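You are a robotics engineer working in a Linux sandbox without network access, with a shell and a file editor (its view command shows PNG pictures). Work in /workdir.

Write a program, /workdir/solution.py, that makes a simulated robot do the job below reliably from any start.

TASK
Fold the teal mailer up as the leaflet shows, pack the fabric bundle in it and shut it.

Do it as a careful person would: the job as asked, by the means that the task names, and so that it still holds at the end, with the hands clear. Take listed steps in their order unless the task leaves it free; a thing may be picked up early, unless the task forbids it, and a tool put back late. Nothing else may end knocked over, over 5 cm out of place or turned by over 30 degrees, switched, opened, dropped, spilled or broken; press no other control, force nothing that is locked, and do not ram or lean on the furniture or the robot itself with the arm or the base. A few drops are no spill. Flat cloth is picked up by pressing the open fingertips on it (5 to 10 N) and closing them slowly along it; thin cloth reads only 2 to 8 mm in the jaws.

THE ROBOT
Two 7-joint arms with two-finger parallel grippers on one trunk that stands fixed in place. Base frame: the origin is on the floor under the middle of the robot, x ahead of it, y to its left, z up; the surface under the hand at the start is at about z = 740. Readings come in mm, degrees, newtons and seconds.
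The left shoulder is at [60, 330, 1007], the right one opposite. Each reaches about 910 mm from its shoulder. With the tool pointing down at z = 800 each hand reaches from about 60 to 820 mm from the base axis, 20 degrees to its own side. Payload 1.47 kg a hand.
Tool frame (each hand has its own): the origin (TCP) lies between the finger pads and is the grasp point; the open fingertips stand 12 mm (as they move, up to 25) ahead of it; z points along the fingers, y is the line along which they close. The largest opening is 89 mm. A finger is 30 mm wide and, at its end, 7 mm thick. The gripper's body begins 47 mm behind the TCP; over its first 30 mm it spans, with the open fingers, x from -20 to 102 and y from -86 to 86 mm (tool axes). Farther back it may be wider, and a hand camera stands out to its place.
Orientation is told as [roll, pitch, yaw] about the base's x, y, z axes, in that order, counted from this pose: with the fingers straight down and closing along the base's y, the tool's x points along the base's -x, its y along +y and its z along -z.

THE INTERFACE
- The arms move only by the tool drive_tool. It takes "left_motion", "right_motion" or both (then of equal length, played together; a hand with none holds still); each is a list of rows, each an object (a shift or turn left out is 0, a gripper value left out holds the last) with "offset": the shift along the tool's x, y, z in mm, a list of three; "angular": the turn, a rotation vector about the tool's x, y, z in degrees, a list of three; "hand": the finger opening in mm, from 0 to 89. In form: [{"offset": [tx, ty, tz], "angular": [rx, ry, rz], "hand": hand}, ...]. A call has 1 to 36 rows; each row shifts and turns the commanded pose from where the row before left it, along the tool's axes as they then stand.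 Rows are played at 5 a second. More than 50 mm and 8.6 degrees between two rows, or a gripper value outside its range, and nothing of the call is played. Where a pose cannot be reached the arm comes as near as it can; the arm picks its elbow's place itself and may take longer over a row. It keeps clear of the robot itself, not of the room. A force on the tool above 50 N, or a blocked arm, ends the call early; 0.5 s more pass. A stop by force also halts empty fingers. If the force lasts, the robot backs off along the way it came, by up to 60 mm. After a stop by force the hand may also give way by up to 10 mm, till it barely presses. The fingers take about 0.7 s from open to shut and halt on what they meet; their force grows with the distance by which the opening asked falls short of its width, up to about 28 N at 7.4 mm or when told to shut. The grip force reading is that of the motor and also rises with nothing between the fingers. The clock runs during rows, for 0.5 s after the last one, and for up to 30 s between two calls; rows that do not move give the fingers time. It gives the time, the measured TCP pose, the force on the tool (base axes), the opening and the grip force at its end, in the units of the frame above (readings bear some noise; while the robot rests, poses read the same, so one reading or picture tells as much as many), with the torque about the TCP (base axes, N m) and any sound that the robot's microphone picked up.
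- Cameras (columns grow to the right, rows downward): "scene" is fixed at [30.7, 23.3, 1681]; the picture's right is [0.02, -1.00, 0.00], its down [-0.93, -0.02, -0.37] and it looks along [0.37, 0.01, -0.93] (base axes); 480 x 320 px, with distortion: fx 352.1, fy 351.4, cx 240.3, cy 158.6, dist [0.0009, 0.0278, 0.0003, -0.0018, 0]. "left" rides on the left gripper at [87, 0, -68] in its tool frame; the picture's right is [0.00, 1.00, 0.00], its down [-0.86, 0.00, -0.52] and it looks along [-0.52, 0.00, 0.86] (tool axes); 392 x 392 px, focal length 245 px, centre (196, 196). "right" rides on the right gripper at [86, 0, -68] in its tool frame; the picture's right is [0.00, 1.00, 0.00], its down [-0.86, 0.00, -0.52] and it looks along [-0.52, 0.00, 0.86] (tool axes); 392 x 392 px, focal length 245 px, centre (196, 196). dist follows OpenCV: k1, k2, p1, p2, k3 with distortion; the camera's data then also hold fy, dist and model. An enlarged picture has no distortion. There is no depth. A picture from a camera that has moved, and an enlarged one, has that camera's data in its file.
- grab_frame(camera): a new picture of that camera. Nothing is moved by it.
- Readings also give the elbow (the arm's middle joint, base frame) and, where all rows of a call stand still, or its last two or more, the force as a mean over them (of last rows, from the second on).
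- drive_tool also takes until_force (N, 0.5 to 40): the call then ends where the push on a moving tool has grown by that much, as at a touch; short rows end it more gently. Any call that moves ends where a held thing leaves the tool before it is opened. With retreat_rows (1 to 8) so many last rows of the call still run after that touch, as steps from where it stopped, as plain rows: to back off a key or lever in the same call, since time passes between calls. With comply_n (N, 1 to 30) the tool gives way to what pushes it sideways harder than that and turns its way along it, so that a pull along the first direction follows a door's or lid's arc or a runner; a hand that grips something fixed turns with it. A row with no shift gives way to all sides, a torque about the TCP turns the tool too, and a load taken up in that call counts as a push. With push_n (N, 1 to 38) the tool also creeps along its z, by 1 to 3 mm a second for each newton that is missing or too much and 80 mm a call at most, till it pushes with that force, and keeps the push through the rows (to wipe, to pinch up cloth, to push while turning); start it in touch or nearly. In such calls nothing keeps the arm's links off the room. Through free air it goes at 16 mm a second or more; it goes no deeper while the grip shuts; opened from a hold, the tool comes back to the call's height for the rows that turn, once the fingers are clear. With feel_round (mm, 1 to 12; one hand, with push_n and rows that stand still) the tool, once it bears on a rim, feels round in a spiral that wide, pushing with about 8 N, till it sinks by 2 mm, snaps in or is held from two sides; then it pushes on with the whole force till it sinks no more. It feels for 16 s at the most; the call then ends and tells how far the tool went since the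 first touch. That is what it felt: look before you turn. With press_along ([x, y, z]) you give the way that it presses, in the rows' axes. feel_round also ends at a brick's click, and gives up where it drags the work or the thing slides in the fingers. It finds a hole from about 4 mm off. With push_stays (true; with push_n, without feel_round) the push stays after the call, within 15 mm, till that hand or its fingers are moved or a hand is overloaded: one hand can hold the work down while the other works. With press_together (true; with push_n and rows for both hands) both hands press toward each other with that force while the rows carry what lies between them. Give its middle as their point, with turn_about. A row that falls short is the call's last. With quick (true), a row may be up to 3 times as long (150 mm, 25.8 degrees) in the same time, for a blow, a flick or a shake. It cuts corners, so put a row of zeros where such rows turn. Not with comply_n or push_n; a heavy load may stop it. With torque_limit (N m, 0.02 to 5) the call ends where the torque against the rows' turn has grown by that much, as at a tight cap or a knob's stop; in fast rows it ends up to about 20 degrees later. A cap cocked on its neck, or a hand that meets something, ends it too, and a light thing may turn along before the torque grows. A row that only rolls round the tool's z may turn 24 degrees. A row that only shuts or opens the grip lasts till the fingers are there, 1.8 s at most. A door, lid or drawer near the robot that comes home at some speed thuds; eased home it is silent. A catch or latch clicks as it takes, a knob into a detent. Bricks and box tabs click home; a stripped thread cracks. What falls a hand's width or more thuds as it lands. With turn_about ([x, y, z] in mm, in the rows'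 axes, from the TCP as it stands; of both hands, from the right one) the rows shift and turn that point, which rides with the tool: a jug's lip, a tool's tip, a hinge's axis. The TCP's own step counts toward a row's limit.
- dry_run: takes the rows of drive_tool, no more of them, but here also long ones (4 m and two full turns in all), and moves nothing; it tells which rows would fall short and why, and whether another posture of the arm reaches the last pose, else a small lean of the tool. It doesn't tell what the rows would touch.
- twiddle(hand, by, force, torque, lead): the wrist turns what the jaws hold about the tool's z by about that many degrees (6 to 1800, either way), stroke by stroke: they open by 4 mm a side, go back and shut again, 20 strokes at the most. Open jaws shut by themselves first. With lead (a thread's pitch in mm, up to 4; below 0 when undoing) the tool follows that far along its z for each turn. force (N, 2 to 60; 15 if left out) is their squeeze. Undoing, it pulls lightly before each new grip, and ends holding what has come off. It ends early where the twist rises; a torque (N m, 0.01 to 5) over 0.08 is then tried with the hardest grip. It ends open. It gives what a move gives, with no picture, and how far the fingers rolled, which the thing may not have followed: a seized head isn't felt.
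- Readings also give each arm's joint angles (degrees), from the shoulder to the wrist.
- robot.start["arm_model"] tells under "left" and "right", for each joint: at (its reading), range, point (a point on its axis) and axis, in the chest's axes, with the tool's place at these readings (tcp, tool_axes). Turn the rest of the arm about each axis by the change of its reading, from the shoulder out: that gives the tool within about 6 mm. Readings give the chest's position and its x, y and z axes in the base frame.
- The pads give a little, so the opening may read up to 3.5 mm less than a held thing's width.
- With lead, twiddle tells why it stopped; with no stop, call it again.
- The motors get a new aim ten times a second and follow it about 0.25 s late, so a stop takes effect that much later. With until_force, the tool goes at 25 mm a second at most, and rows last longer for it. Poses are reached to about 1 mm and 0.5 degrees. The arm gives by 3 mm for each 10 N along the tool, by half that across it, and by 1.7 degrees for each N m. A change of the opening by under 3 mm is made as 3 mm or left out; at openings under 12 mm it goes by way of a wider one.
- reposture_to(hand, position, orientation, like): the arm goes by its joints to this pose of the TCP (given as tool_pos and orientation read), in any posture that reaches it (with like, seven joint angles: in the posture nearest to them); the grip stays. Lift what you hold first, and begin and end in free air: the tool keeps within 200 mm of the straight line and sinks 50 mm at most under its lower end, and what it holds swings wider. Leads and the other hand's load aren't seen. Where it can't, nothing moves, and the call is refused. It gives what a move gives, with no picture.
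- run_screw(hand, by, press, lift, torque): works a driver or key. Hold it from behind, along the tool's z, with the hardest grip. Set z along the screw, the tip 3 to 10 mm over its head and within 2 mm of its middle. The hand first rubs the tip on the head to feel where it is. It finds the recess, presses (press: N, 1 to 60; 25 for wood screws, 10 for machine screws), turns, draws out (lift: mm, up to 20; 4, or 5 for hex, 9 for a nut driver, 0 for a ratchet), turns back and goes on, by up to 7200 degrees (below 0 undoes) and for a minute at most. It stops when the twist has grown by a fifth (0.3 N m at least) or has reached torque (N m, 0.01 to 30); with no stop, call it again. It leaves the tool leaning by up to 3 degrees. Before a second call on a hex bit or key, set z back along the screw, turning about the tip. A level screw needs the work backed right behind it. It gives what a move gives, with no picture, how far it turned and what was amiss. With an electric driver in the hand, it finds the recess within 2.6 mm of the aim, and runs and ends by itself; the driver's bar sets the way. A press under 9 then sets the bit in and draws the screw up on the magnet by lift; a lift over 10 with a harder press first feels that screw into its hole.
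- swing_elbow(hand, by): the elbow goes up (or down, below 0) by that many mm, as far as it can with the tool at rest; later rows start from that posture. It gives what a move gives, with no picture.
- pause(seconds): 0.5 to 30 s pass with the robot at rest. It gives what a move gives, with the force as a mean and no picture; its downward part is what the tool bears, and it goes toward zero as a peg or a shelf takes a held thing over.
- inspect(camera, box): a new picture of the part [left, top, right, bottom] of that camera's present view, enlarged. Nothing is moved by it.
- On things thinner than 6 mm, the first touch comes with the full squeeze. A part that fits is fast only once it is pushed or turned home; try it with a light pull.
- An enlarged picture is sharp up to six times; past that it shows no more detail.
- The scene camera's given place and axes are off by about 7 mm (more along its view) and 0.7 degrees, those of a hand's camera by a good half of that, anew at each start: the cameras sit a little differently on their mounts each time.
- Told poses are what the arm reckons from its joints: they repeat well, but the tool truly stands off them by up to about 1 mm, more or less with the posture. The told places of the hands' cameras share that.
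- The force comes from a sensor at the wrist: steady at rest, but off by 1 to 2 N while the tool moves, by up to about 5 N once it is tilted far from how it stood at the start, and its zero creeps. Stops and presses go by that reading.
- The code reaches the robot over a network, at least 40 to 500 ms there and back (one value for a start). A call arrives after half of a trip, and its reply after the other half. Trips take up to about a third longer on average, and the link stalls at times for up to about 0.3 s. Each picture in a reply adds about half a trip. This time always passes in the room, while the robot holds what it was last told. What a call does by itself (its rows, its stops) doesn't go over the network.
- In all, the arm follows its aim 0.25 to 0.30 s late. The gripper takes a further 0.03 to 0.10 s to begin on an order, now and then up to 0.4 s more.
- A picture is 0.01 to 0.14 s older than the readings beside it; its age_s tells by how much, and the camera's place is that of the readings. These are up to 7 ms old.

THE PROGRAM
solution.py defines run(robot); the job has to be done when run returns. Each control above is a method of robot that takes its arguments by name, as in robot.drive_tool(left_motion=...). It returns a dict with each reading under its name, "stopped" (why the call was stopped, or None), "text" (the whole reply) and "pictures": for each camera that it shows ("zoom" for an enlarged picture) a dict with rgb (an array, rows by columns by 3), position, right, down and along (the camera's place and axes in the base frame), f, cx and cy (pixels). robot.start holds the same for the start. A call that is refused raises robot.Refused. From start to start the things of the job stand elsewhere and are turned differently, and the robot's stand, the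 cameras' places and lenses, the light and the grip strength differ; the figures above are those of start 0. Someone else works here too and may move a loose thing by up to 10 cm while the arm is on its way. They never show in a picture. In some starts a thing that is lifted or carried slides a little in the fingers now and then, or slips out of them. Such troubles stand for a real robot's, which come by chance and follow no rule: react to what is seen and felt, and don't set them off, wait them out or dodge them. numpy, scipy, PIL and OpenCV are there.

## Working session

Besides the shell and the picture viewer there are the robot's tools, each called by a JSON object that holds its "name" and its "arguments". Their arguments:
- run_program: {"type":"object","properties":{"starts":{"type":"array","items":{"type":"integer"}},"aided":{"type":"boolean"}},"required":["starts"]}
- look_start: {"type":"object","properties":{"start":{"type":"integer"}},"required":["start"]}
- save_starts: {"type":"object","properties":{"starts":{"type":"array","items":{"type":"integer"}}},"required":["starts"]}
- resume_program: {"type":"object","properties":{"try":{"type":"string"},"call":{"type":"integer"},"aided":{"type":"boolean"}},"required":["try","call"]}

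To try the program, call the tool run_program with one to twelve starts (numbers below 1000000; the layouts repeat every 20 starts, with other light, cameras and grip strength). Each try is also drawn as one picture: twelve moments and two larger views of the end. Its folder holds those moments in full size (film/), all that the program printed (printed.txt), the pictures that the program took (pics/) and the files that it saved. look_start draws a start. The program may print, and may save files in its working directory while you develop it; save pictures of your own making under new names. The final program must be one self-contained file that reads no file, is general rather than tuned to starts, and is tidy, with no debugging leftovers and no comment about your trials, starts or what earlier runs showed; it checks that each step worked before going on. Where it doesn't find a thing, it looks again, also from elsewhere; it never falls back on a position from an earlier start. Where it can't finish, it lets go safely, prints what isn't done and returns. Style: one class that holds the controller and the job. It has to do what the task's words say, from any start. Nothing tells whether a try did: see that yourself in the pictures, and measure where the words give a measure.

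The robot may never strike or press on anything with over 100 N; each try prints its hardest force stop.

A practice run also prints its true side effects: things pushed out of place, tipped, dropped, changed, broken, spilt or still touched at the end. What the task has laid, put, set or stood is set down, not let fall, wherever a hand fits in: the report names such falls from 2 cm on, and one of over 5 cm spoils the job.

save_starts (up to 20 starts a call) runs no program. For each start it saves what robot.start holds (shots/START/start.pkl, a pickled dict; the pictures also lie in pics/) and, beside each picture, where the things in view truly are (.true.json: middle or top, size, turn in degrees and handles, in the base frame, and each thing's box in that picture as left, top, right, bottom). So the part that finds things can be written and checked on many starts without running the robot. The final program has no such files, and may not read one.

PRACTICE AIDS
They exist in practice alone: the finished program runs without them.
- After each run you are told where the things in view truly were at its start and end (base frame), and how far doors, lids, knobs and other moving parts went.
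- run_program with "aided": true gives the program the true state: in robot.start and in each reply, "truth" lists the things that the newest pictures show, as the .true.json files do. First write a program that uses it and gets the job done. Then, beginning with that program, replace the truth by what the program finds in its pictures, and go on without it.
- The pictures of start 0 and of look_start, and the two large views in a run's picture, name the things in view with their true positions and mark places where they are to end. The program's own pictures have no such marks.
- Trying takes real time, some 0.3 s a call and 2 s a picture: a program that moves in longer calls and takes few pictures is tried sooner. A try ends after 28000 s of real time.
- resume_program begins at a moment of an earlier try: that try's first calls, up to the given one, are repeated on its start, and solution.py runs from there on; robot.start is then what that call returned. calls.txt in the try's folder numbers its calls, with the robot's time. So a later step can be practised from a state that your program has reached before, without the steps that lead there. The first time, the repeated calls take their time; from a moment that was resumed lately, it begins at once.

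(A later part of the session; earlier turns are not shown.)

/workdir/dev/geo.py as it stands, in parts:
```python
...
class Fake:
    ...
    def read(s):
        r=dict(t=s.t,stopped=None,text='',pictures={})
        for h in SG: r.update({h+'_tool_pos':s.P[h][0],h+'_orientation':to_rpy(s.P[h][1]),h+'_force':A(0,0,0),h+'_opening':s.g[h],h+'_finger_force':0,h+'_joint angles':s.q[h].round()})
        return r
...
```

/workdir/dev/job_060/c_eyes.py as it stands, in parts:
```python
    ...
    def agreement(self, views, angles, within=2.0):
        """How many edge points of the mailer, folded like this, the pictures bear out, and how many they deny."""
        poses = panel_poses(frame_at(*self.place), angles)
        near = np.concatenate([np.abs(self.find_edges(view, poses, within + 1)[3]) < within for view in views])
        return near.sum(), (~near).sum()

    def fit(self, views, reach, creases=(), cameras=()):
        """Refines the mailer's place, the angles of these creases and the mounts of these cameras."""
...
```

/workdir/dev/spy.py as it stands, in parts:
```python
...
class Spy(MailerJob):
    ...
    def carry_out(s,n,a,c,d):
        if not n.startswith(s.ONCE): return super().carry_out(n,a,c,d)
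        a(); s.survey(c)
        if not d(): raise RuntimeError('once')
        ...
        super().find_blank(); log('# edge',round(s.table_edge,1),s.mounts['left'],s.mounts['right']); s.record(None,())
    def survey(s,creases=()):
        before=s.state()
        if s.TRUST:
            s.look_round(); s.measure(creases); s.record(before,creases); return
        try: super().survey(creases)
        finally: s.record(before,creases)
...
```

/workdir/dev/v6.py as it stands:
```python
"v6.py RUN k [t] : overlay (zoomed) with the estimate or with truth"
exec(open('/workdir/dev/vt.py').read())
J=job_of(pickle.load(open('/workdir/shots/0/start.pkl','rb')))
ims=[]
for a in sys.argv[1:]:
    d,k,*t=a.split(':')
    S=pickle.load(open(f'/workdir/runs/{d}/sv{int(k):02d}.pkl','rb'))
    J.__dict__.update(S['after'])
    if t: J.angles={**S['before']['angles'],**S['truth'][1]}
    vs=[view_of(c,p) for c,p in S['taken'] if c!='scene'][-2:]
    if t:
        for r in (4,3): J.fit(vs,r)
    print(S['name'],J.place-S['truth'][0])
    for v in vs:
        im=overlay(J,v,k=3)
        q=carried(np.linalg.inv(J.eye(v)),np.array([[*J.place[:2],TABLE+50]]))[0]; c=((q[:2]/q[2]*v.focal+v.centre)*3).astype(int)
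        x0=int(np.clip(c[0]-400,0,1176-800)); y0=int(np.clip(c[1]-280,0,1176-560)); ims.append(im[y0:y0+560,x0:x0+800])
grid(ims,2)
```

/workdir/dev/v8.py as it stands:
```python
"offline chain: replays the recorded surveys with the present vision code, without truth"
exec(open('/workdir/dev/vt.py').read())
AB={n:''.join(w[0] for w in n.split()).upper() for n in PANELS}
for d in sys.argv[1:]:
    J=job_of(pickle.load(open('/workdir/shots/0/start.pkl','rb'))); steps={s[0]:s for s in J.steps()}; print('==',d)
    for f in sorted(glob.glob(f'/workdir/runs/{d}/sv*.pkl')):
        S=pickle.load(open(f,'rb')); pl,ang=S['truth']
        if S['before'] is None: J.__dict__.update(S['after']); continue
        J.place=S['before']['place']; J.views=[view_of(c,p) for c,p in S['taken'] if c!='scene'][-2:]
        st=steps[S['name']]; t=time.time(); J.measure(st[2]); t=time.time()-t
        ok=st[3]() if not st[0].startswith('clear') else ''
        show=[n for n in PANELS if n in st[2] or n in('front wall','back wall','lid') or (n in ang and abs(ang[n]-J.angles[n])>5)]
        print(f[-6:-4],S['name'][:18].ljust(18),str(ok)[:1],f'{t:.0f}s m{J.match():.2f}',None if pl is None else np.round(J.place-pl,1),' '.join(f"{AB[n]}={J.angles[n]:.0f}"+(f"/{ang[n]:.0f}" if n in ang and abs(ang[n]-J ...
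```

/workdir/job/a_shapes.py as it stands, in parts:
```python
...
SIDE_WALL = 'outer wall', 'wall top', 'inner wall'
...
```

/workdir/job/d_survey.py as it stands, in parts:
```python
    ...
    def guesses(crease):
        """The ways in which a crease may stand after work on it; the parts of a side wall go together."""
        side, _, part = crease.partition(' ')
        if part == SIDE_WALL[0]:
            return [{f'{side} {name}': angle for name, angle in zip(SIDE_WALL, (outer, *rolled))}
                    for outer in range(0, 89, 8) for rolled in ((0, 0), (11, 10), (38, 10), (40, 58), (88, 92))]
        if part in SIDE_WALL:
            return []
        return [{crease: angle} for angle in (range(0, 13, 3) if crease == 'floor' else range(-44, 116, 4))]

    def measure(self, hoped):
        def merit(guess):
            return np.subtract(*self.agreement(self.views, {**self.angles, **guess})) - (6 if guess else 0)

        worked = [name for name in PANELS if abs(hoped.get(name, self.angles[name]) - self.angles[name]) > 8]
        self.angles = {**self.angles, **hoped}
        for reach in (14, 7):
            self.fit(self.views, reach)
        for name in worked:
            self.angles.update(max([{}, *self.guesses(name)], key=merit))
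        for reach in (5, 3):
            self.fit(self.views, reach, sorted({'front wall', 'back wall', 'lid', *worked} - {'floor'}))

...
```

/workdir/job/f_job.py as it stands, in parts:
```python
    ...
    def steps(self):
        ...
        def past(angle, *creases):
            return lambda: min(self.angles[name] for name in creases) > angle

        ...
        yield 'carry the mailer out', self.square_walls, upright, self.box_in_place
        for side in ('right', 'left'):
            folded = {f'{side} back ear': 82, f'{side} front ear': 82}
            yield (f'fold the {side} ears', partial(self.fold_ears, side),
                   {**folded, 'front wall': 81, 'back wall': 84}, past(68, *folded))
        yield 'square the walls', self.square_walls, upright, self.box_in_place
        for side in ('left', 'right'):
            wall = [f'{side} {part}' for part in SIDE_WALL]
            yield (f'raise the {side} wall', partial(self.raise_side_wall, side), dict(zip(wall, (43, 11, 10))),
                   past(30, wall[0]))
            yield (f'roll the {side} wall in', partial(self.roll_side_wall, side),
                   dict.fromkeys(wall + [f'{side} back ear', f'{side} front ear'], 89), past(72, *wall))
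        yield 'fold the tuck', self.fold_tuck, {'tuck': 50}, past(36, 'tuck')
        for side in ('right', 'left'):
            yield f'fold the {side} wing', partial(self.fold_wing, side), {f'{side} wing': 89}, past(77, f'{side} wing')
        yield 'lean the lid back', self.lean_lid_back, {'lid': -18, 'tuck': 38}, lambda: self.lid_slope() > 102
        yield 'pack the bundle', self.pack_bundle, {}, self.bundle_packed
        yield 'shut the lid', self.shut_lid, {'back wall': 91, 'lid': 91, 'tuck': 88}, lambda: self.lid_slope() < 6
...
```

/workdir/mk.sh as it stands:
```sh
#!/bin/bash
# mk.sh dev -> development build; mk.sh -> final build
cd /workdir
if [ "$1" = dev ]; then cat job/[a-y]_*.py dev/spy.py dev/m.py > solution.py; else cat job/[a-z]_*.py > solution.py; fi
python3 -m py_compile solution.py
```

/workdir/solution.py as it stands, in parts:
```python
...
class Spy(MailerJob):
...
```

```bash
cd /workdir && cat > dev/ed.py <<'E'
def sub(p,*pairs):
    s=open('/workdir/'+p).read()
    for a,b in pairs:
        assert s.count(a)==1,(p,a,s.count(a))
        s=s.replace(a,b)
    open('/workdir/'+p,'w').write(s)
E
python3 - <<'E'
exec(open('/workdir/dev/ed.py').read())
sub('job/d_survey.py',
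('''            return [{f'{side} {name}': angle for name, angle in zip(SIDE_WALL, (outer, *rolled))}
                    for outer in range(0, 89, 8) for rolled in ((0, 0), (11, 10), (38, 10), (40, 58), (88, 92))]
''','''            loose = [(outer, *rolled) for outer in (0, 10, 20, 30, 36, 40, 44, 48, 53)
                     for rolled in ((0, 0), (11, 10), (38, 10), (40, 58))]
            return [dict(zip((f'{side} {name}' for name in SIDE_WALL), state)) for state in loose]
'''),
('''"""The ways in which a crease may stand after work on it; the parts of a side wall go together."""''','''"""How else a crease may stand after work on it; a side wall that is not locked springs open as a whole."""'''),
("return np.subtract(*self.agreement(self.views, {**self.angles, **guess})) - (6 if guess else 0)","return np.subtract(*self.agreement(self.views, {**self.angles, **guess}, 3.0)) - (6 if guess else 0)"))
sub('dev/spy.py',
("        a(); s.survey(c)","        a(); s.survey(c)"),
("def survey(s,creases=()):","def survey(s,creases={}):"))
E
python3 dev/v8.py 060_start1 060_start2 060_start12 | grep -E 'raise the [lr]|roll|wing|ear|==' | cut -c1-130
ls runs/05[5-8]*/sv*.pkl | wc -l; grep -h '^#.*roll' runs/05[5-8]*/log.txt | cut -c1-220; grep -l '^#.*roll' runs/05[5-8]*/log.txt
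```

```text
== 060_start1
02 clear the bundle o  1s m0.96 [0.  0.1 0. ] FW=0 BW=-0 L=0
09 fold the right ear T 7s m0.92 [ 0.7 -0.3  0.2] FW=81 BW=82 L=2 RFE=78/81 RBE=79/82
10 fold the left ears T 8s m0.91 [ 0.4 -0.1 -0. ] FW=80 BW=81 L=0 LFE=80 LBE=80
12 raise the left wal F 4s m0.84 [ 0.9 -0.2 -0.3] FW=83 BW=89 L=-2/1 LOW=24/43 LWT=49/7 LIW=11/15
13 roll the left wall T 11s m0.93 [ 0.7 -0.1 -0. ] FW=87 BW=89 L=-0 LFE=89 LBE=89 LOW=89 LWT=89/86 LIW=89/93
14 raise the right wa T 3s m0.91 [ 1.  -0.1 -0. ] FW=87 BW=89 L=-0 RFE=78/84 ROW=42 RWT=9/13 RIW=8/3
15 roll the right wal T 10s m0.92 [ 0.7 -0.3  0. ] FW=88 BW=90 L=0 RFE=89 RBE=89 ROW=89 RWT=89 RIW=89
18 fold the left wing T 4s m0.92 [1.  0.3 0.1] FW=89 BW=90 L=-2 LW=85/88
== 060_start2
02 clear the bundle o  1s m0.97 [-1.5 -1.4 -0.1] FW=0 BW=-0 L=1
09 fold the right ear T 6s m0.89 [-1.8 -1.6  0.1] FW=81 BW=79 L=2 RFE=79/82 RBE=77/80
10 fold the left ears T 5s m0.92 [-1.4 -0.9  0.2] FW=81 BW=80 L=1 LFE=80/82 LBE=79
12 raise the left wal F 4s m0.95 [-1.8 -1.2  0.2] FW=89 BW=92 L=0 LOW=1 LWT=3/10 LIW=3/1
13 raise the left wal T 4s m0.91 [-1.6 -1.1  0.2] FW=86 BW=87 L=-1/1 LOW=42/43 LWT=11/15 LIW=10/4
14 roll the left wall T 12s m0.92 [-1.2 -0.8  0.2] FW=87 BW=88 L=0 LFE=89 LBE=89 LOW=89 LWT=89/86 LIW=89/94
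15 raise the right wa T 4s m0.88 [-1.2 -0.7  0.4] FW=88 BW=88 L=0 RBE=77/83 ROW=41 RWT=11/15 RIW=8/3
16 roll the right wal T 10s m0.89 [-0.6 -1.1  0.2] FW=88 BW=89 L=1 RFE=89 RBE=89 ROW=89 RWT=89 RIW=89
19 fold the left wing T 4s m0.93 [-1.1 -1.1 -0.1] FW=89 BW=91 L=-1 LW=83/87
== 060_start12
02 clear the bundle o  1s m0.98 [-0.2 -0.8 -0.1] FW=-1 BW=-1 L=2
09 fold the right ear T 7s m0.91 [ 0.6 -0.9 -0.1] FW=81 BW=84 L=1 RFE=80/82 RBE=80/82
10 fold the left ears T 6s m0.91 [ 0.6 -0.9  0.1] FW=80 BW=82 L=1 LFE=79 LBE=81
12 raise the left wal F 3s m0.92 [ 0.3 -0.9 -0.2] FW=88 BW=93 L=-1/1 LOW=1 LWT=-1 LIW=-2/-0
13 raise the left wal T 4s m0.91 [ 0.4 -1.  -0.3] FW=84 BW=88 L=-1/1 LOW=37/43 LWT=36/8 LIW=8/19
14 roll the left wall T 10s m0.92 [ 0.4 -1.4 -0.1] FW=87 BW=89 L=-1/1 LFE=89 LBE=89 LOW=88/89 LWT=89 LIW=89/91
15 raise the right wa T 4s m0.92 [ 0.5 -0.8  0.1] FW=88 BW=89 L=-0 ROW=42 RWT=9/12 RIW=8/5
16 roll the right wal T 7s m0.94 [ 0.1 -1.4 -0. ] FW=88 BW=90 L=-1 RFE=89 RBE=89 ROW=89 RWT=89 RIW=89/91
19 fold the left wing F 3s m0.88 [ 0.5 -0.8 -0. ] FW=89 BW=91 L=0 LW=-1
20 fold the left wing T 4s m0.94 [ 0.8 -0.6 -0.3] FW=89 BW=90 L=-1 LW=86/88
70
#11 call 172 t422 roll the left wall in: place [307.3   7.1  -0.2] err [ 0.   2.1 -0.4] match 0.78 FW=80(-4) LFE=84(+4) LBE=83 LOW=50(-3) LWT=37(-24) LIW=9 RFE=83(+3) RBE=82
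#12 call 185 t456 roll the left wall in: place [313.5   0.2  -0.6] err [ 2.5  2.2 -0.6] match 0.63 FW=72(+8) L=0(-6) LFE=86(-4) LBE=84(-4) LOW=58(-11) LWT=37 LIW=34(-25) RFE=83(-6) RBE=82
#13 call 193 t477 roll the left wall in: place [313.7  -0.8  -0.2] err [ 1.7  1.9 -0.2] match 0.93 L=0(-5) T=1(+3) LFE=86 LBE=84(-4) LOW=58 LWT=37 LIW=34 RFE=83 RBE=82 ROW=1(-3)
#11 call 180 t425 roll the left wall in: place [316.   11.6   0.3] err [-0.8 -1.  -0.1] match 0.86 FW=82 LFE=83 LBE=81 LW=0(+3) LOW=50(+62) LWT=37(-21) LIW=55(-51) RFE=82(-3) RBE=81
#12 call 200 t469 roll the left wall in: place [319.4  13.5   0.1] err [ 1.1 -1.3 -0.1] match 0.90 FW=85 LFE=79(-3) LBE=81 LOW=37(-7) LWT=37(+30) LIW=55(+34) RFE=82(-3) RBE=81
#13 call 208 t487 roll the left wall in: place [320.1  13.6   0.1] err [ 1.1 -1.4  0.1] match 0.94 FW=85 L=1(-3) LFE=79(-4) LBE=81 LOW=37 LWT=37(+3) LIW=55 RFE=82(-3) RBE=81
#11 call 183 t411 roll the left wall in: place [307.9   3.5   0.6] err [-1.3 -0.6 -0.2] match 0.89 FW=84 LFE=82 LBE=82 LOW=40(-5) LWT=36(+29) LIW=60(+33) RFE=80 RBE=82
#12 call 202 t455 roll the left wall in: place [310.6   5.5   0.4] err [-0.4 -0.9 -0.1] match 0.90 FW=86(-3) LFE=80 LBE=82 LOW=38(-6) LWT=36(+31) LIW=60(+34) RFE=80(+3) RBE=82
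#13 call 221 t493 roll the left wall in: place [311.5   6.8   0.2] err [-0.5 -0.8 -0.3] match 0.88 FW=85 LFE=79 LBE=82 LOW=37(-7) LWT=36(+33) LIW=60(+31) RFE=80(-3) RBE=82
#12 call 228 t481 roll the left wall in: place [367.8  -1.3  -0.5] err [-0.2 -1.  -0. ] match 0.88 FW=86 LFE=84(+8) LBE=83 LOW=52 LWT=46(+35) LIW=62(+28) RFE=81(-4) RBE=80
runs/055_start0/log.txt
runs/055_start12/log.txt
runs/055_start2/log.txt
runs/057_start2/log.txt
```

```bash
cd /workdir && sed -i 's/x0=int(np.clip(c\[0\]-400.*/ims.append(cv2.resize(im,None,fx=.6,fy=.6,interpolation=cv2.INTER_AREA))/; s/; x0=int(np.clip.*/; ims.append(cv2.resize(im,None,fx=.6,fy=.6,interpolation=cv2.INTER_AREA))/' dev/v6.py && python3 dev/v6.py 060_start1:12:t 057_start2:12:t
```

```text
raise the left wall [ 0.09  1.1  -0.23]
roll the left wall in [-1.94 -0.51  0.05]
```

View /workdir/a.png

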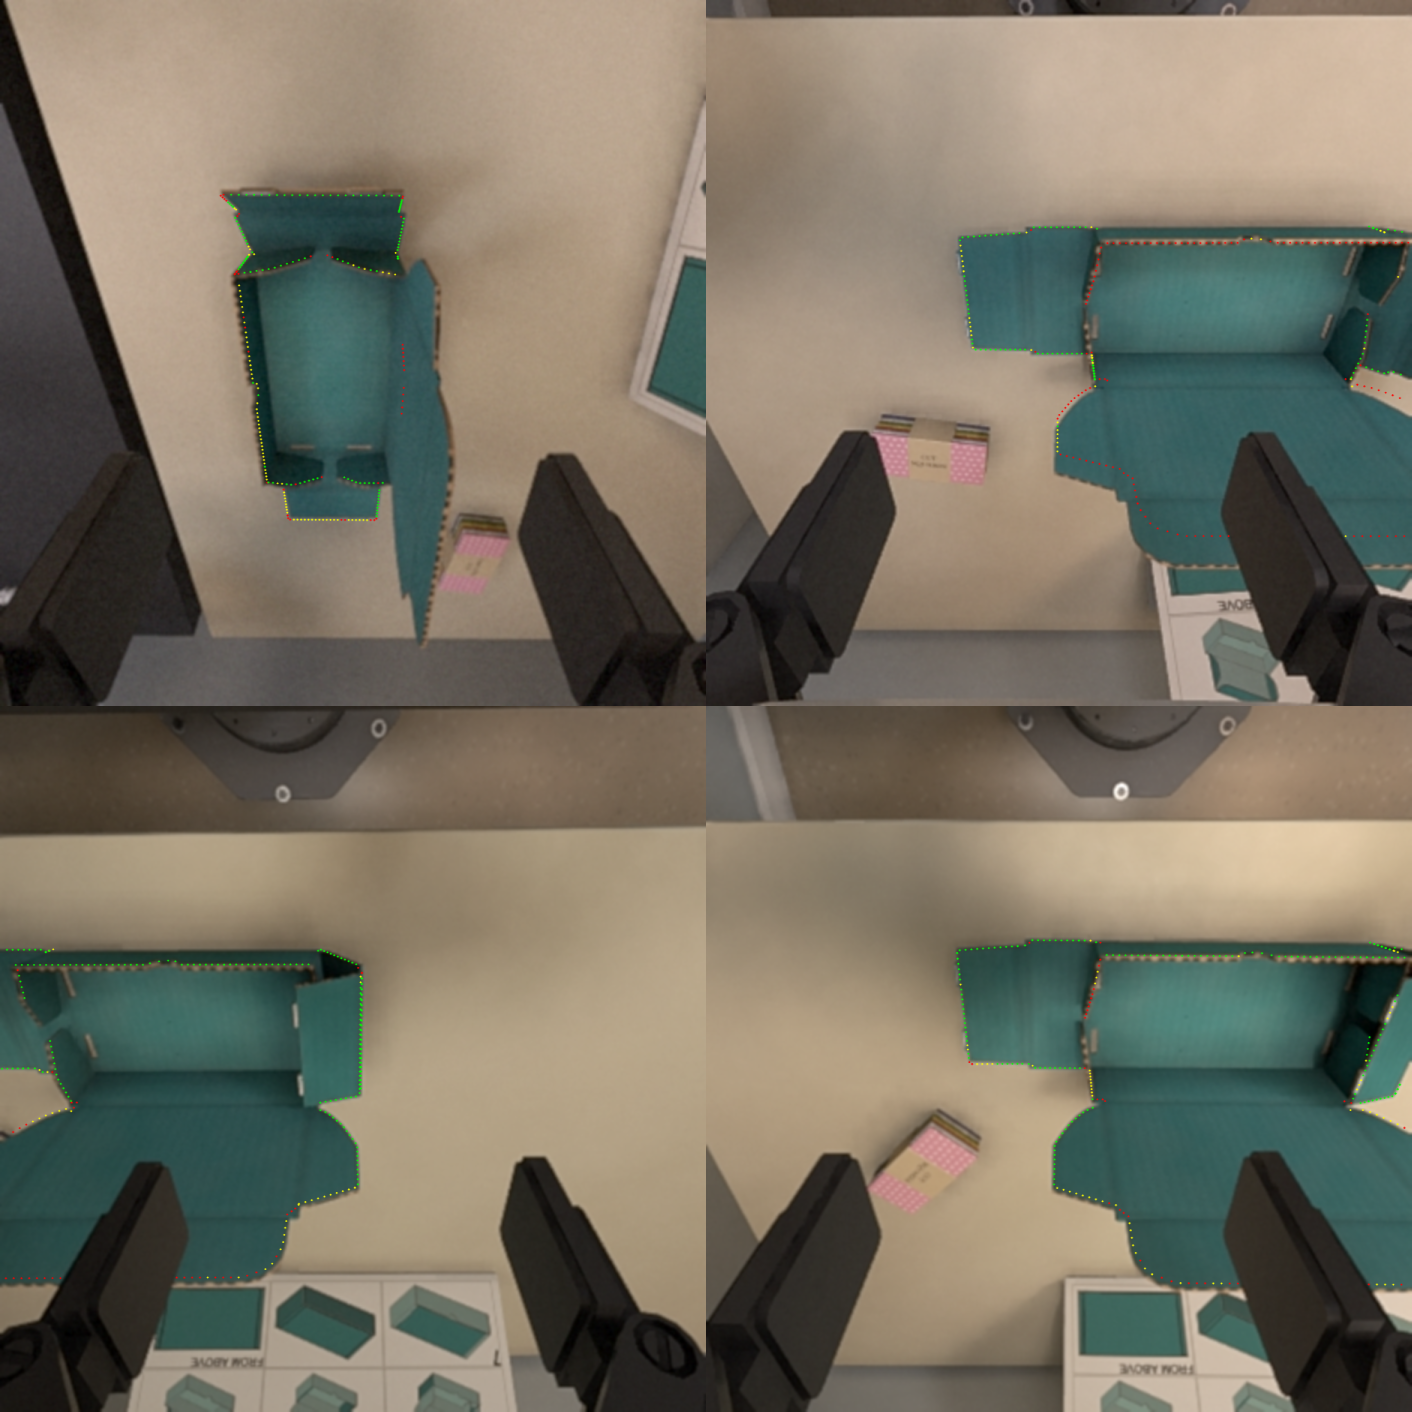

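```bash
cd /workdir && python3 - <<'E'
exec(open('/workdir/dev/ed.py').read())
sub('job/d_survey.py',
('''            loose = [(outer, *rolled) for outer in (0, 10, 20, 30, 36, 40, 44, 48, 53)
                     for rolled in ((0, 0), (11, 10), (38, 10), (40, 58))]
''','''            loose = [(outer, bend, bend) for outer in range(0, 51, 10) for bend in (0, 10)]
            loose += [(outer, 40, inner) for outer in range(38, 59, 5) for inner in (10, 35, 58)]
'''),
("""            self.fit(self.views, reach)
        for name in worked:""","""            self.fit(self.views, reach, ['back wall'])
        for name in worked:"""))
sub('job/f_job.py',("dict(zip(wall, (43, 11, 10))),","{**dict(zip(wall, (43, 11, 10))), 'back wall': 87},"),
("""            yield (f'raise the {side} wall', partial(self.raise_side_wall, side), {**dict(zip(wall, (43, 11, 10))), 'back wall': 87},
                   past(30, wall[0]))""","""            yield (f'raise the {side} wall', partial(self.raise_side_wall, side),
                   {**dict(zip(wall, (43, 11, 10))), 'back wall': 87}, past(30, wall[0]))"""))
E
(python3 dev/v8.py 060_start1 060_start2 060_start12 > /tmp/o1 &  python3 dev/v8.py 055_start0 055_start2 055_start12 057_start2 > /tmp/o2 2>&1; wait); cat /tmp/o1 | grep -E 'raise|roll|lean|shut|==' | cut -c1-130;  grep -E 'raise the [lr]|roll|==|Err' /tmp/o2 | cut -c1-150
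```

```text
== 060_start1
04 raise the front wa T 8s m0.97 [ 0.1 -0.2 -0.1] FW=37 BW=10 L=0
12 raise the left wal T 4s m0.88 [ 0.7 -0.2 -0.2] FW=84 BW=87 L=-0 LOW=40/43 LWT=13/7 LIW=13/15
13 roll the left wall T 11s m0.93 [ 0.7 -0.2 -0. ] FW=87 BW=89 L=-0 LFE=89 LBE=89 LOW=89 LWT=89/86 LIW=89/93
14 raise the right wa T 4s m0.91 [ 1.  -0.1 -0. ] FW=87 BW=89 L=-0 RFE=78/84 ROW=42 RWT=9/13 RIW=8/3
15 roll the right wal T 10s m0.93 [ 0.8 -0.4  0. ] FW=88 BW=90 L=0 RFE=89 RBE=89 ROW=89 RWT=89 RIW=89
19 lean the lid back  T 6s m0.85 [ 0.7 -0.1  0.3] FW=89 BW=89 L=-15/-18 T=34/38
21 shut the lid       T 8s m0.98 [-0.1  0.2 -0. ] FW=90 BW=92 L=90 T=88
== 060_start2
04 raise the front wa T 7s m0.97 [-1.2 -1.2 -0.1] FW=35 BW=10 L=1
12 raise the left wal F 4s m0.95 [-1.8 -1.2  0.2] FW=89 BW=92 L=0 LOW=1 LWT=4/10 LIW=4/1
13 raise the left wal T 3s m0.91 [-1.6 -1.1  0.2] FW=86 BW=86 L=0 LOW=42/43 LWT=11/15 LIW=10/4
14 roll the left wall T 10s m0.92 [-1.2 -0.8  0.2] FW=87 BW=89 L=-0 LFE=89 LBE=89 LOW=89 LWT=88/86 LIW=89/94
15 raise the right wa T 3s m0.89 [-1.1 -0.6  0.4] FW=88 BW=88 L=0 RBE=77/83 ROW=41 RWT=10/15 RIW=8/3
16 roll the right wal T 10s m0.89 [-0.5 -1.1  0.2] FW=88 BW=90 L=0 RFE=89 RBE=89 ROW=89 RWT=89 RIW=89
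20 lean the lid back  T 8s m0.90 [-1.1 -0.8  0.2] FW=88 BW=87 L=-13/-17 T=33/38
22 shut the lid       T 8s m0.98 [-2.  -1.   0.1] FW=90 BW=92 L=90 T=88 LW=83/89
== 060_start12
04 raise the front wa T 7s m0.97 [ 0.1 -0.7 -0.1] FW=36 BW=10 L=1
12 raise the left wal F 3s m0.92 [ 0.3 -0.9 -0.2] FW=88 BW=93 L=-1/1 LOW=1 LWT=-2/-0 LIW=-2/-0
13 raise the left wal T 4s m0.87 [ 0.5 -0.9 -0.3] FW=84 BW=88 L=-1 LOW=34/43 LWT=44/8 LIW=42/19
14 roll the left wall T 10s m0.92 [ 0.5 -1.4 -0.1] FW=87 BW=89 L=-1/1 LFE=89 LBE=89 LOW=88/89 LWT=89 LIW=89/91
15 raise the right wa T 3s m0.92 [ 0.5 -0.8  0. ] FW=88 BW=89 L=-1 ROW=42 RWT=8/12 RIW=8/5
16 roll the right wal T 10s m0.94 [ 0.2 -1.4 -0. ] FW=88 BW=90 L=-1 RFE=89 RBE=89 ROW=89 RWT=89 RIW=89/91
21 lean the lid back  T 8s m0.91 [ 0.7 -0.6  0.1] FW=88 BW=90 L=-17 T=35/38
23 shut the lid       T 7s m0.97 [-0.4 -0.7 -0.1] FW=90 BW=92 L=90 T=88 RW=83/89
== 055_start0
10 raise the left wal T 4s m0.88 [ 0.4  2.  -0.3] FW=82 BW=84 L=0 LOW=41/44 LWT=12/10 LIW=11/8
11 roll the left wall F 8s m0.76 [ 0.3  1.8 -0.2] FW=78/80 BW=82 L=0 LFE=89/84 LBE=83 LOW=59/50 LWT=35/37 LIW=59/9
12 roll the left wall F 4s m0.87 [ 0.5  2.1 -0.2] FW=77/72 BW=72 L=-2/0 LFE=89/86 LBE=89/84 LOW=58 LWT=35/37 LIW=34
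13 roll the left wall F 4s m0.88 [ 0.7  2.2 -0.2] FW=76 BW=73 L=-3/0 LFE=89/86 LBE=89/84 LOW=58 LWT=37 LIW=32/34
== 055_start2
10 raise the left wal T 2s m0.90 [-1.3 -0.9 -0.2] FW=80 BW=83 L=0 LOW=40/43 LWT=14/12 LIW=12/9
11 roll the left wall F 6s m0.91 [-1.3 -0.6 -0. ] FW=83 BW=85 L=1 LFE=89/82 LBE=83 LOW=38 LWT=40/36 LIW=54/60
12 roll the left wall F 2s m0.89 [-1.7 -0.8  0.1] FW=85 BW=87 L=1 LFE=89/80 LBE=89/82 LOW=37 LWT=39/36 LIW=55/60
13 roll the left wall F 3s m0.89 [-1.5 -0.7 -0.1] FW=84 BW=87 L=1 LFE=89/79 LBE=89/82 LOW=36 LWT=39/36 LIW=55/60
== 055_start12
10 raise the left wal T 4s m0.88 [ 0.8 -0.9 -0.2] FW=80 BW=83 L=1 LOW=42 LWT=12/16 LIW=11/4
11 roll the left wall F 7s m0.93 [ 0.1 -1.3  0.1] FW=75/82 BW=83 L=-1 LFE=89/83 LBE=79/81 LOW=50 LWT=38 LIW=54
12 roll the left wall F 7s m0.93 [ 0.5 -1.2 -0.1] FW=75/85 BW=88 L=-1/1 LFE=89/79 LBE=81 LOW=36 LWT=38 LIW=53/55
13 roll the left wall F 7s m0.93 [ 0.5 -1.4  0.1] FW=76/85 BW=88 L=-1/1 LFE=89/79 LBE=81 LOW=36 LWT=38 LIW=54
== 057_start2
11 raise the left wal T 4s m0.86 [-1.8 -1.3  0. ] FW=86 BW=86 L=-0 LOW=39/43 LWT=40/11 LIW=12/19
12 roll the left wall F 7s m0.92 [-1.6 -1.1  0.2] FW=85 BW=86 L=0 LFE=89/84 LBE=6/83 LOW=51 LWT=44/46 LIW=64/62
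```

```bash
cd /workdir && python3 - <<'E'
exec(open('/workdir/dev/ed.py').read())
sub('job/f_job.py',("past(30, wall[0]))","past(25, wall[0]))"))
E
cat > dev/m.py <<'E'
def run(robot):
    Spy(robot).run()
E
./mk.sh dev; python3 -m pyflakes solution.py 2>/dev/null | head
```

```text
(no output)
```

{"name": "run_program", "arguments": {"starts": [20,23,24,25,26,27,28,29,30,31], "aided": true}}

```text
start 20: the program ran to its end; ended at 754 s after 309 calls; force stops 0; side effects: none; picture: runs/061_start20/film.png
truly, at the start (base frame, mm): teal mailer middle [299.0, 100.0, 741.0], turned -92.0 degrees; fabric bundle middle [391.0, -175.0, 755.0], turned -163.0 degrees; teal mailer inside top [303.0, 100.0, 743.0], turned -92.0 degrees; teal mailer right lid wing middle [449.0, -15.0, 741.0], turned to 0.0 degrees (shut 90.0, open 0.0); teal mailer right back ear middle [370.0, -26.0, 741.0], turned to 0.0 degrees (shut 90.0, open 0.0); teal mailer right inner wall middle [292.0, -80.0, 741.0], turned to 0.0 degrees (shut 90.0, open 0.0); teal mailer right wall top middle [293.0, -54.0, 741.0], turned to 0.0 degrees (shut 90.0, open 0.0); teal mailer right outer wall middle [294.0, -27.0, 741.0], turned to 0.0 degrees (shut 90.0, open 0.0); teal mailer left lid wing middle [458.0, 202.0, 741.0], turned to 0.0 degrees (shut 90.0, open 0.0); teal mailer left back ear middle [380.0, 220.0, 741.0], turned to 0.0 degrees (shut 90.0, open 0.0); teal mailer back wall middle [376.0, 97.0, 741.0], turned to -0.0 degrees (shut 90.0, open 0.0); teal mailer lid middle [452.0, 94.0, 741.0], turned to -0.0 degrees (shut 90.0, open 0.0); teal mailer left outer wall middle [304.0, 227.0, 741.0], turned to 0.0 degrees (shut 90.0, open 0.0); teal mailer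 left wall top middle [305.0, 254.0, 741.0], turned to 0.0 degrees (shut 90.0, open 0.0); teal mailer left inner wall middle [306.0, 280.0, 741.0], turned to 0.0 degrees (shut 90.0, open 0.0); teal mailer tuck flap middle [524.0, 91.0, 741.0], turned to -0.0 degrees (shut 90.0, open 0.0)
truly, at the end (base frame, mm): teal mailer inside top [372.0, -2.0, 743.0], turned -90.0 degrees; teal mailer left wall top middle [368.0, 99.0, 789.0], turned to 82.9 degrees (shut 90.0, open 0.0); teal mailer left lid wing middle [367.0, 91.0, 769.0], turned to 88.6 degrees (shut 90.0, open 0.0); teal mailer right wall top middle [369.0, -102.0, 789.0], turned to 88.7 degrees (shut 90.0, open 0.0); teal mailer left inner wall middle [368.0, 95.0, 766.0], turned to 96.2 degrees (shut 90.0, open 0.0); teal mailer left outer wall middle [368.0, 102.0, 765.0], turned to 89.4 degrees (shut 90.0, open 0.0); teal mailer lid middle [369.0, -2.0, 786.0], turned to 90.9 degrees (shut 90.0, open 0.0); teal mailer right lid wing middle [368.0, -94.0, 769.0], turned to 89.4 degrees (shut 90.0, open 0.0); teal mailer right outer wall middle [369.0, -105.0, 765.0], turned to 89.4 degrees (shut 90.0, open 0.0); teal mailer right inner wall middle [369.0, -98.0, 766.0], turned to 90.4 degrees (shut 90.0, open 0.0); teal mailer back wall middle [422.0, -1.0, 765.0], turned to 91.6 degrees (shut 90.0, open 0.0); teal mailer front wall middle [314.0, -2.0, 765.0], turned to 88.9 degrees (shut 90.0, open 0.0); teal mailer tuck flap middle [317.0, -2.0, 764.0], turned to 88.5 degrees (shut 90.0, open 0.0); leaflet middle [744.0, 90.0, 873.0], turned -95.0 degrees
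truly, parts that move: teal mailer right lid wing turns from 90 (shut) to 0 (open) degrees: 0 at the start, 0 to 89.5 on the way, 89.4 at the end; teal mailer right back ear turns from 90 (shut) to 0 (open) degrees: 0 at the start, -57.7 to 119.9 on the way, 89.4 at the end; teal mailer right inner wall turns from 90 (shut) to 0 (open) degrees: 0 at the start, 0 to 108.9 on the way, 90.4 at the end; teal mailer right wall top turns from 90 (shut) to 0 (open) degrees: 0 at the start, -0.4 to 90 on the way, 88.7 at the end; teal mailer right outer wall turns from 90 (shut) to 0 (open) degrees: 0 at the start, -0.7 to 90.6 on the way, 89.4 at the end; teal mailer left lid wing turns from 90 (shut) to 0 (open) degrees: 0 at the start, 0 to 88.6 on the way, 88.6 at the end; teal mailer left back ear turns from 90 (shut) to 0 (open) degrees: 0 at the start, -57.7 to 120.5 on the way, 89.4 at the end; teal mailer back wall turns from 90 (shut) to 0 (open) degrees: -0 at the start, -0 to 157.7 on the way, 91.6 at the end
The mailer is folded, packed and shut.

start 23: the program ran to its end; ended at 837 s after 352 calls; force stops 0; side effects: none; picture: runs/061_start23/film.png
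truly, at the start (base frame, mm): teal mailer middle [351.0, 116.0, 741.0], turned -124.0 degrees; fabric bundle middle [409.0, -164.0, 755.0], turned 4.0 degrees; teal mailer inside top [354.0, 114.0, 743.0], turned -124.0 degrees; teal mailer left wall top middle [438.0, 243.0, 741.0], turned to 0.0 degrees (shut 90.0, open 0.0); teal mailer left inner wall middle [453.0, 265.0, 741.0], turned to 0.0 degrees (shut 90.0, open 0.0); teal mailer left outer wall middle [423.0, 221.0, 741.0], turned to 0.0 degrees (shut 90.0, open 0.0); teal mailer left front ear middle [358.0, 261.0, 741.0], turned to -0.0 degrees (shut 90.0, open 0.0); teal mailer right lid wing middle [417.0, -61.0, 741.0], turned to 0.0 degrees (shut 90.0, open 0.0); teal mailer left back ear middle [483.0, 175.0, 741.0], turned to 0.0 degrees (shut 90.0, open 0.0); teal mailer right back ear middle [344.0, -28.0, 741.0], turned to 0.0 degrees (shut 90.0, open 0.0); teal mailer right wall top middle [264.0, -10.0, 741.0], turned to 0.0 degrees (shut 90.0, open 0.0); teal mailer right outer wall middle [279.0, 12.0, 741.0], turned to 0.0 degrees (shut 90.0, open 0.0); teal mailer right inner wall middle [249.0, -32.0, 741.0], turned to 0.0 degrees (shut 90.0, open 0.0); teal mailer lid middle [477.0, 30.0, 741.0], turned to -0.0 degrees (shut 90.0, open 0.0); teal mailer front wall middle [287.0, 160.0, 741.0], turned to 0.0 degrees (shut 90.0, open 0.0); teal mailer left lid wing middle [540.0, 118.0, 741.0], turned to 0.0 degrees (shut 90.0, open 0.0)
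truly, at the end (base frame, mm): teal mailer middle [348.0, 3.0, 741.0], turned -91.0 degrees; teal mailer left lid wing middle [349.0, 96.0, 807.0], turned to 88.5 degrees (shut 90.0, open 0.0); teal mailer tuck flap middle [296.0, 4.0, 848.0], turned to 40.5 degrees (shut 90.0, open 0.0); teal mailer left wall top middle [350.0, 104.0, 789.0], turned to 79.2 degrees (shut 90.0, open 0.0); teal mailer lid middle [358.0, 3.0, 819.0], turned to 52.7 degrees (shut 90.0, open 0.0); teal mailer right lid wing middle [345.0, -89.0, 807.0], turned to 87.6 degrees (shut 90.0, open 0.0); teal mailer left inner wall middle [350.0, 100.0, 767.0], turned to 99.8 degrees (shut 90.0, open 0.0); teal mailer left outer wall middle [350.0, 107.0, 765.0], turned to 89.5 degrees (shut 90.0, open 0.0); teal mailer right wall top middle [345.0, -97.0, 789.0], turned to 86.6 degrees (shut 90.0, open 0.0); teal mailer right outer wall middle [345.0, -100.0, 765.0], turned to 89.4 degrees (shut 90.0, open 0.0); teal mailer back wall middle [401.0, 2.0, 765.0], turned to 91.3 degrees (shut 90.0, open 0.0); teal mailer front wall middle [294.0, 5.0, 765.0], turned to 90.8 degrees (shut 90.0, open 0.0); leaflet middle [734.0, 192.0, 873.0], turned -111.0 degrees
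truly, parts that move: teal mailer left wall top turns from 90 (shut) to 0 (open) degrees: 0 at the start, 0 to 80.6 on the way, 79.2 at the end; teal mailer left inner wall turns from 90 (shut) to 0 (open) degrees: 0 at the start, 0 to 110.4 on the way, 99.8 at the end; teal mailer left outer wall turns from 90 (shut) to 0 (open) degrees: 0 at the start, 0 to 90.5 on the way, 89.5 at the end; teal mailer left front ear turns from 90 (shut) to 0 (open) degrees: -0 at the start, -70.2 to 150.7 on the way, 89.5 at the end; teal mailer right lid wing turns from 90 (shut) to 0 (open) degrees: 0 at the start, 0 to 88.4 on the way, 87.6 at the end; teal mailer left back ear turns from 90 (shut) to 0 (open) degrees: 0 at the start, -58.2 to 119.8 on the way, 89.5 at the end; teal mailer right back ear turns from 90 (shut) to 0 (open) degrees: 0 at the start, -58.2 to 119.8 on the way, 89.4 at the end; teal mailer right wall top turns from 90 (shut) to 0 (open) degrees: 0 at the start, -0.4 to 88.5 on the way, 86.6 at the end
Not done: shut the lid, and all that follows it (four tries did not do it).

start 24: the program ran to its end; ended at 785 s after 325 calls; force stops 1, the hardest at 54 N; side effects: none; picture: runs/061_start24/film.png
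truly, at the start (base frame, mm): teal mailer middle [326.0, 35.0, 741.0], turned -91.0 degrees; fabric bundle middle [427.0, -255.0, 755.0], turned -76.0 degrees; teal mailer inside top [330.0, 35.0, 743.0], turned -91.0 degrees; teal mailer right back ear middle [400.0, -90.0, 741.0], turned to 0.0 degrees (shut 90.0, open 0.0); teal mailer right inner wall middle [322.0, -146.0, 741.0], turned to 0.0 degrees (shut 90.0, open 0.0); teal mailer right lid wing middle [479.0, -78.0, 741.0], turned to 0.0 degrees (shut 90.0, open 0.0); teal mailer right wall top middle [323.0, -119.0, 741.0], turned to 0.0 degrees (shut 90.0, open 0.0); teal mailer right outer wall middle [323.0, -92.0, 741.0], turned to 0.0 degrees (shut 90.0, open 0.0); teal mailer left back ear middle [406.0, 156.0, 741.0], turned to 0.0 degrees (shut 90.0, open 0.0); teal mailer left lid wing middle [484.0, 140.0, 741.0], turned to 0.0 degrees (shut 90.0, open 0.0); teal mailer left outer wall middle [330.0, 162.0, 741.0], turned to 0.0 degrees (shut 90.0, open 0.0); teal mailer left wall top middle [330.0, 188.0, 741.0], turned to 0.0 degrees (shut 90.0, open 0.0); teal mailer back wall middle [404.0, 33.0, 741.0], turned to -0.0 degrees (shut 90.0, open 0.0); teal mailer lid middle [480.0, 31.0, 741.0], turned to -0.0 degrees (shut 90.0, open 0.0); teal mailer left inner wall middle [331.0, 215.0, 741.0], turned to 0.0 degrees (shut 90.0, open 0.0); teal mailer right front ear middle [247.0, -87.0, 741.0], turned to -0.0 degrees (shut 90.0, open 0.0)
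truly, at the end (base frame, mm): teal mailer inside top [315.0, -2.0, 743.0], turned -91.0 degrees; teal mailer left wall top middle [312.0, 99.0, 789.0], turned to 86.0 degrees (shut 90.0, open 0.0); teal mailer left lid wing middle [312.0, 91.0, 769.0], turned to 88.6 degrees (shut 90.0, open 0.0); teal mailer right wall top middle [311.0, -102.0, 789.0], turned to 88.5 degrees (shut 90.0, open 0.0); teal mailer left outer wall middle [312.0, 102.0, 765.0], turned to 89.4 degrees (shut 90.0, open 0.0); teal mailer left inner wall middle [312.0, 95.0, 766.0], turned to 93.1 degrees (shut 90.0, open 0.0); teal mailer lid middle [312.0, -2.0, 786.0], turned to 90.9 degrees (shut 90.0, open 0.0); teal mailer right lid wing middle [310.0, -94.0, 769.0], turned to 88.6 degrees (shut 90.0, open 0.0); teal mailer right outer wall middle [311.0, -105.0, 765.0], turned to 89.4 degrees (shut 90.0, open 0.0); teal mailer right inner wall middle [311.0, -98.0, 766.0], turned to 90.6 degrees (shut 90.0, open 0.0); teal mailer back wall middle [365.0, -2.0, 765.0], turned to 91.6 degrees (shut 90.0, open 0.0); teal mailer front wall middle [257.0, -1.0, 765.0], turned to 88.9 degrees (shut 90.0, open 0.0); teal mailer tuck flap middle [260.0, -1.0, 764.0], turned to 88.5 degrees (shut 90.0, open 0.0); leaflet middle [776.0, 17.0, 873.0], turned -77.0 degrees
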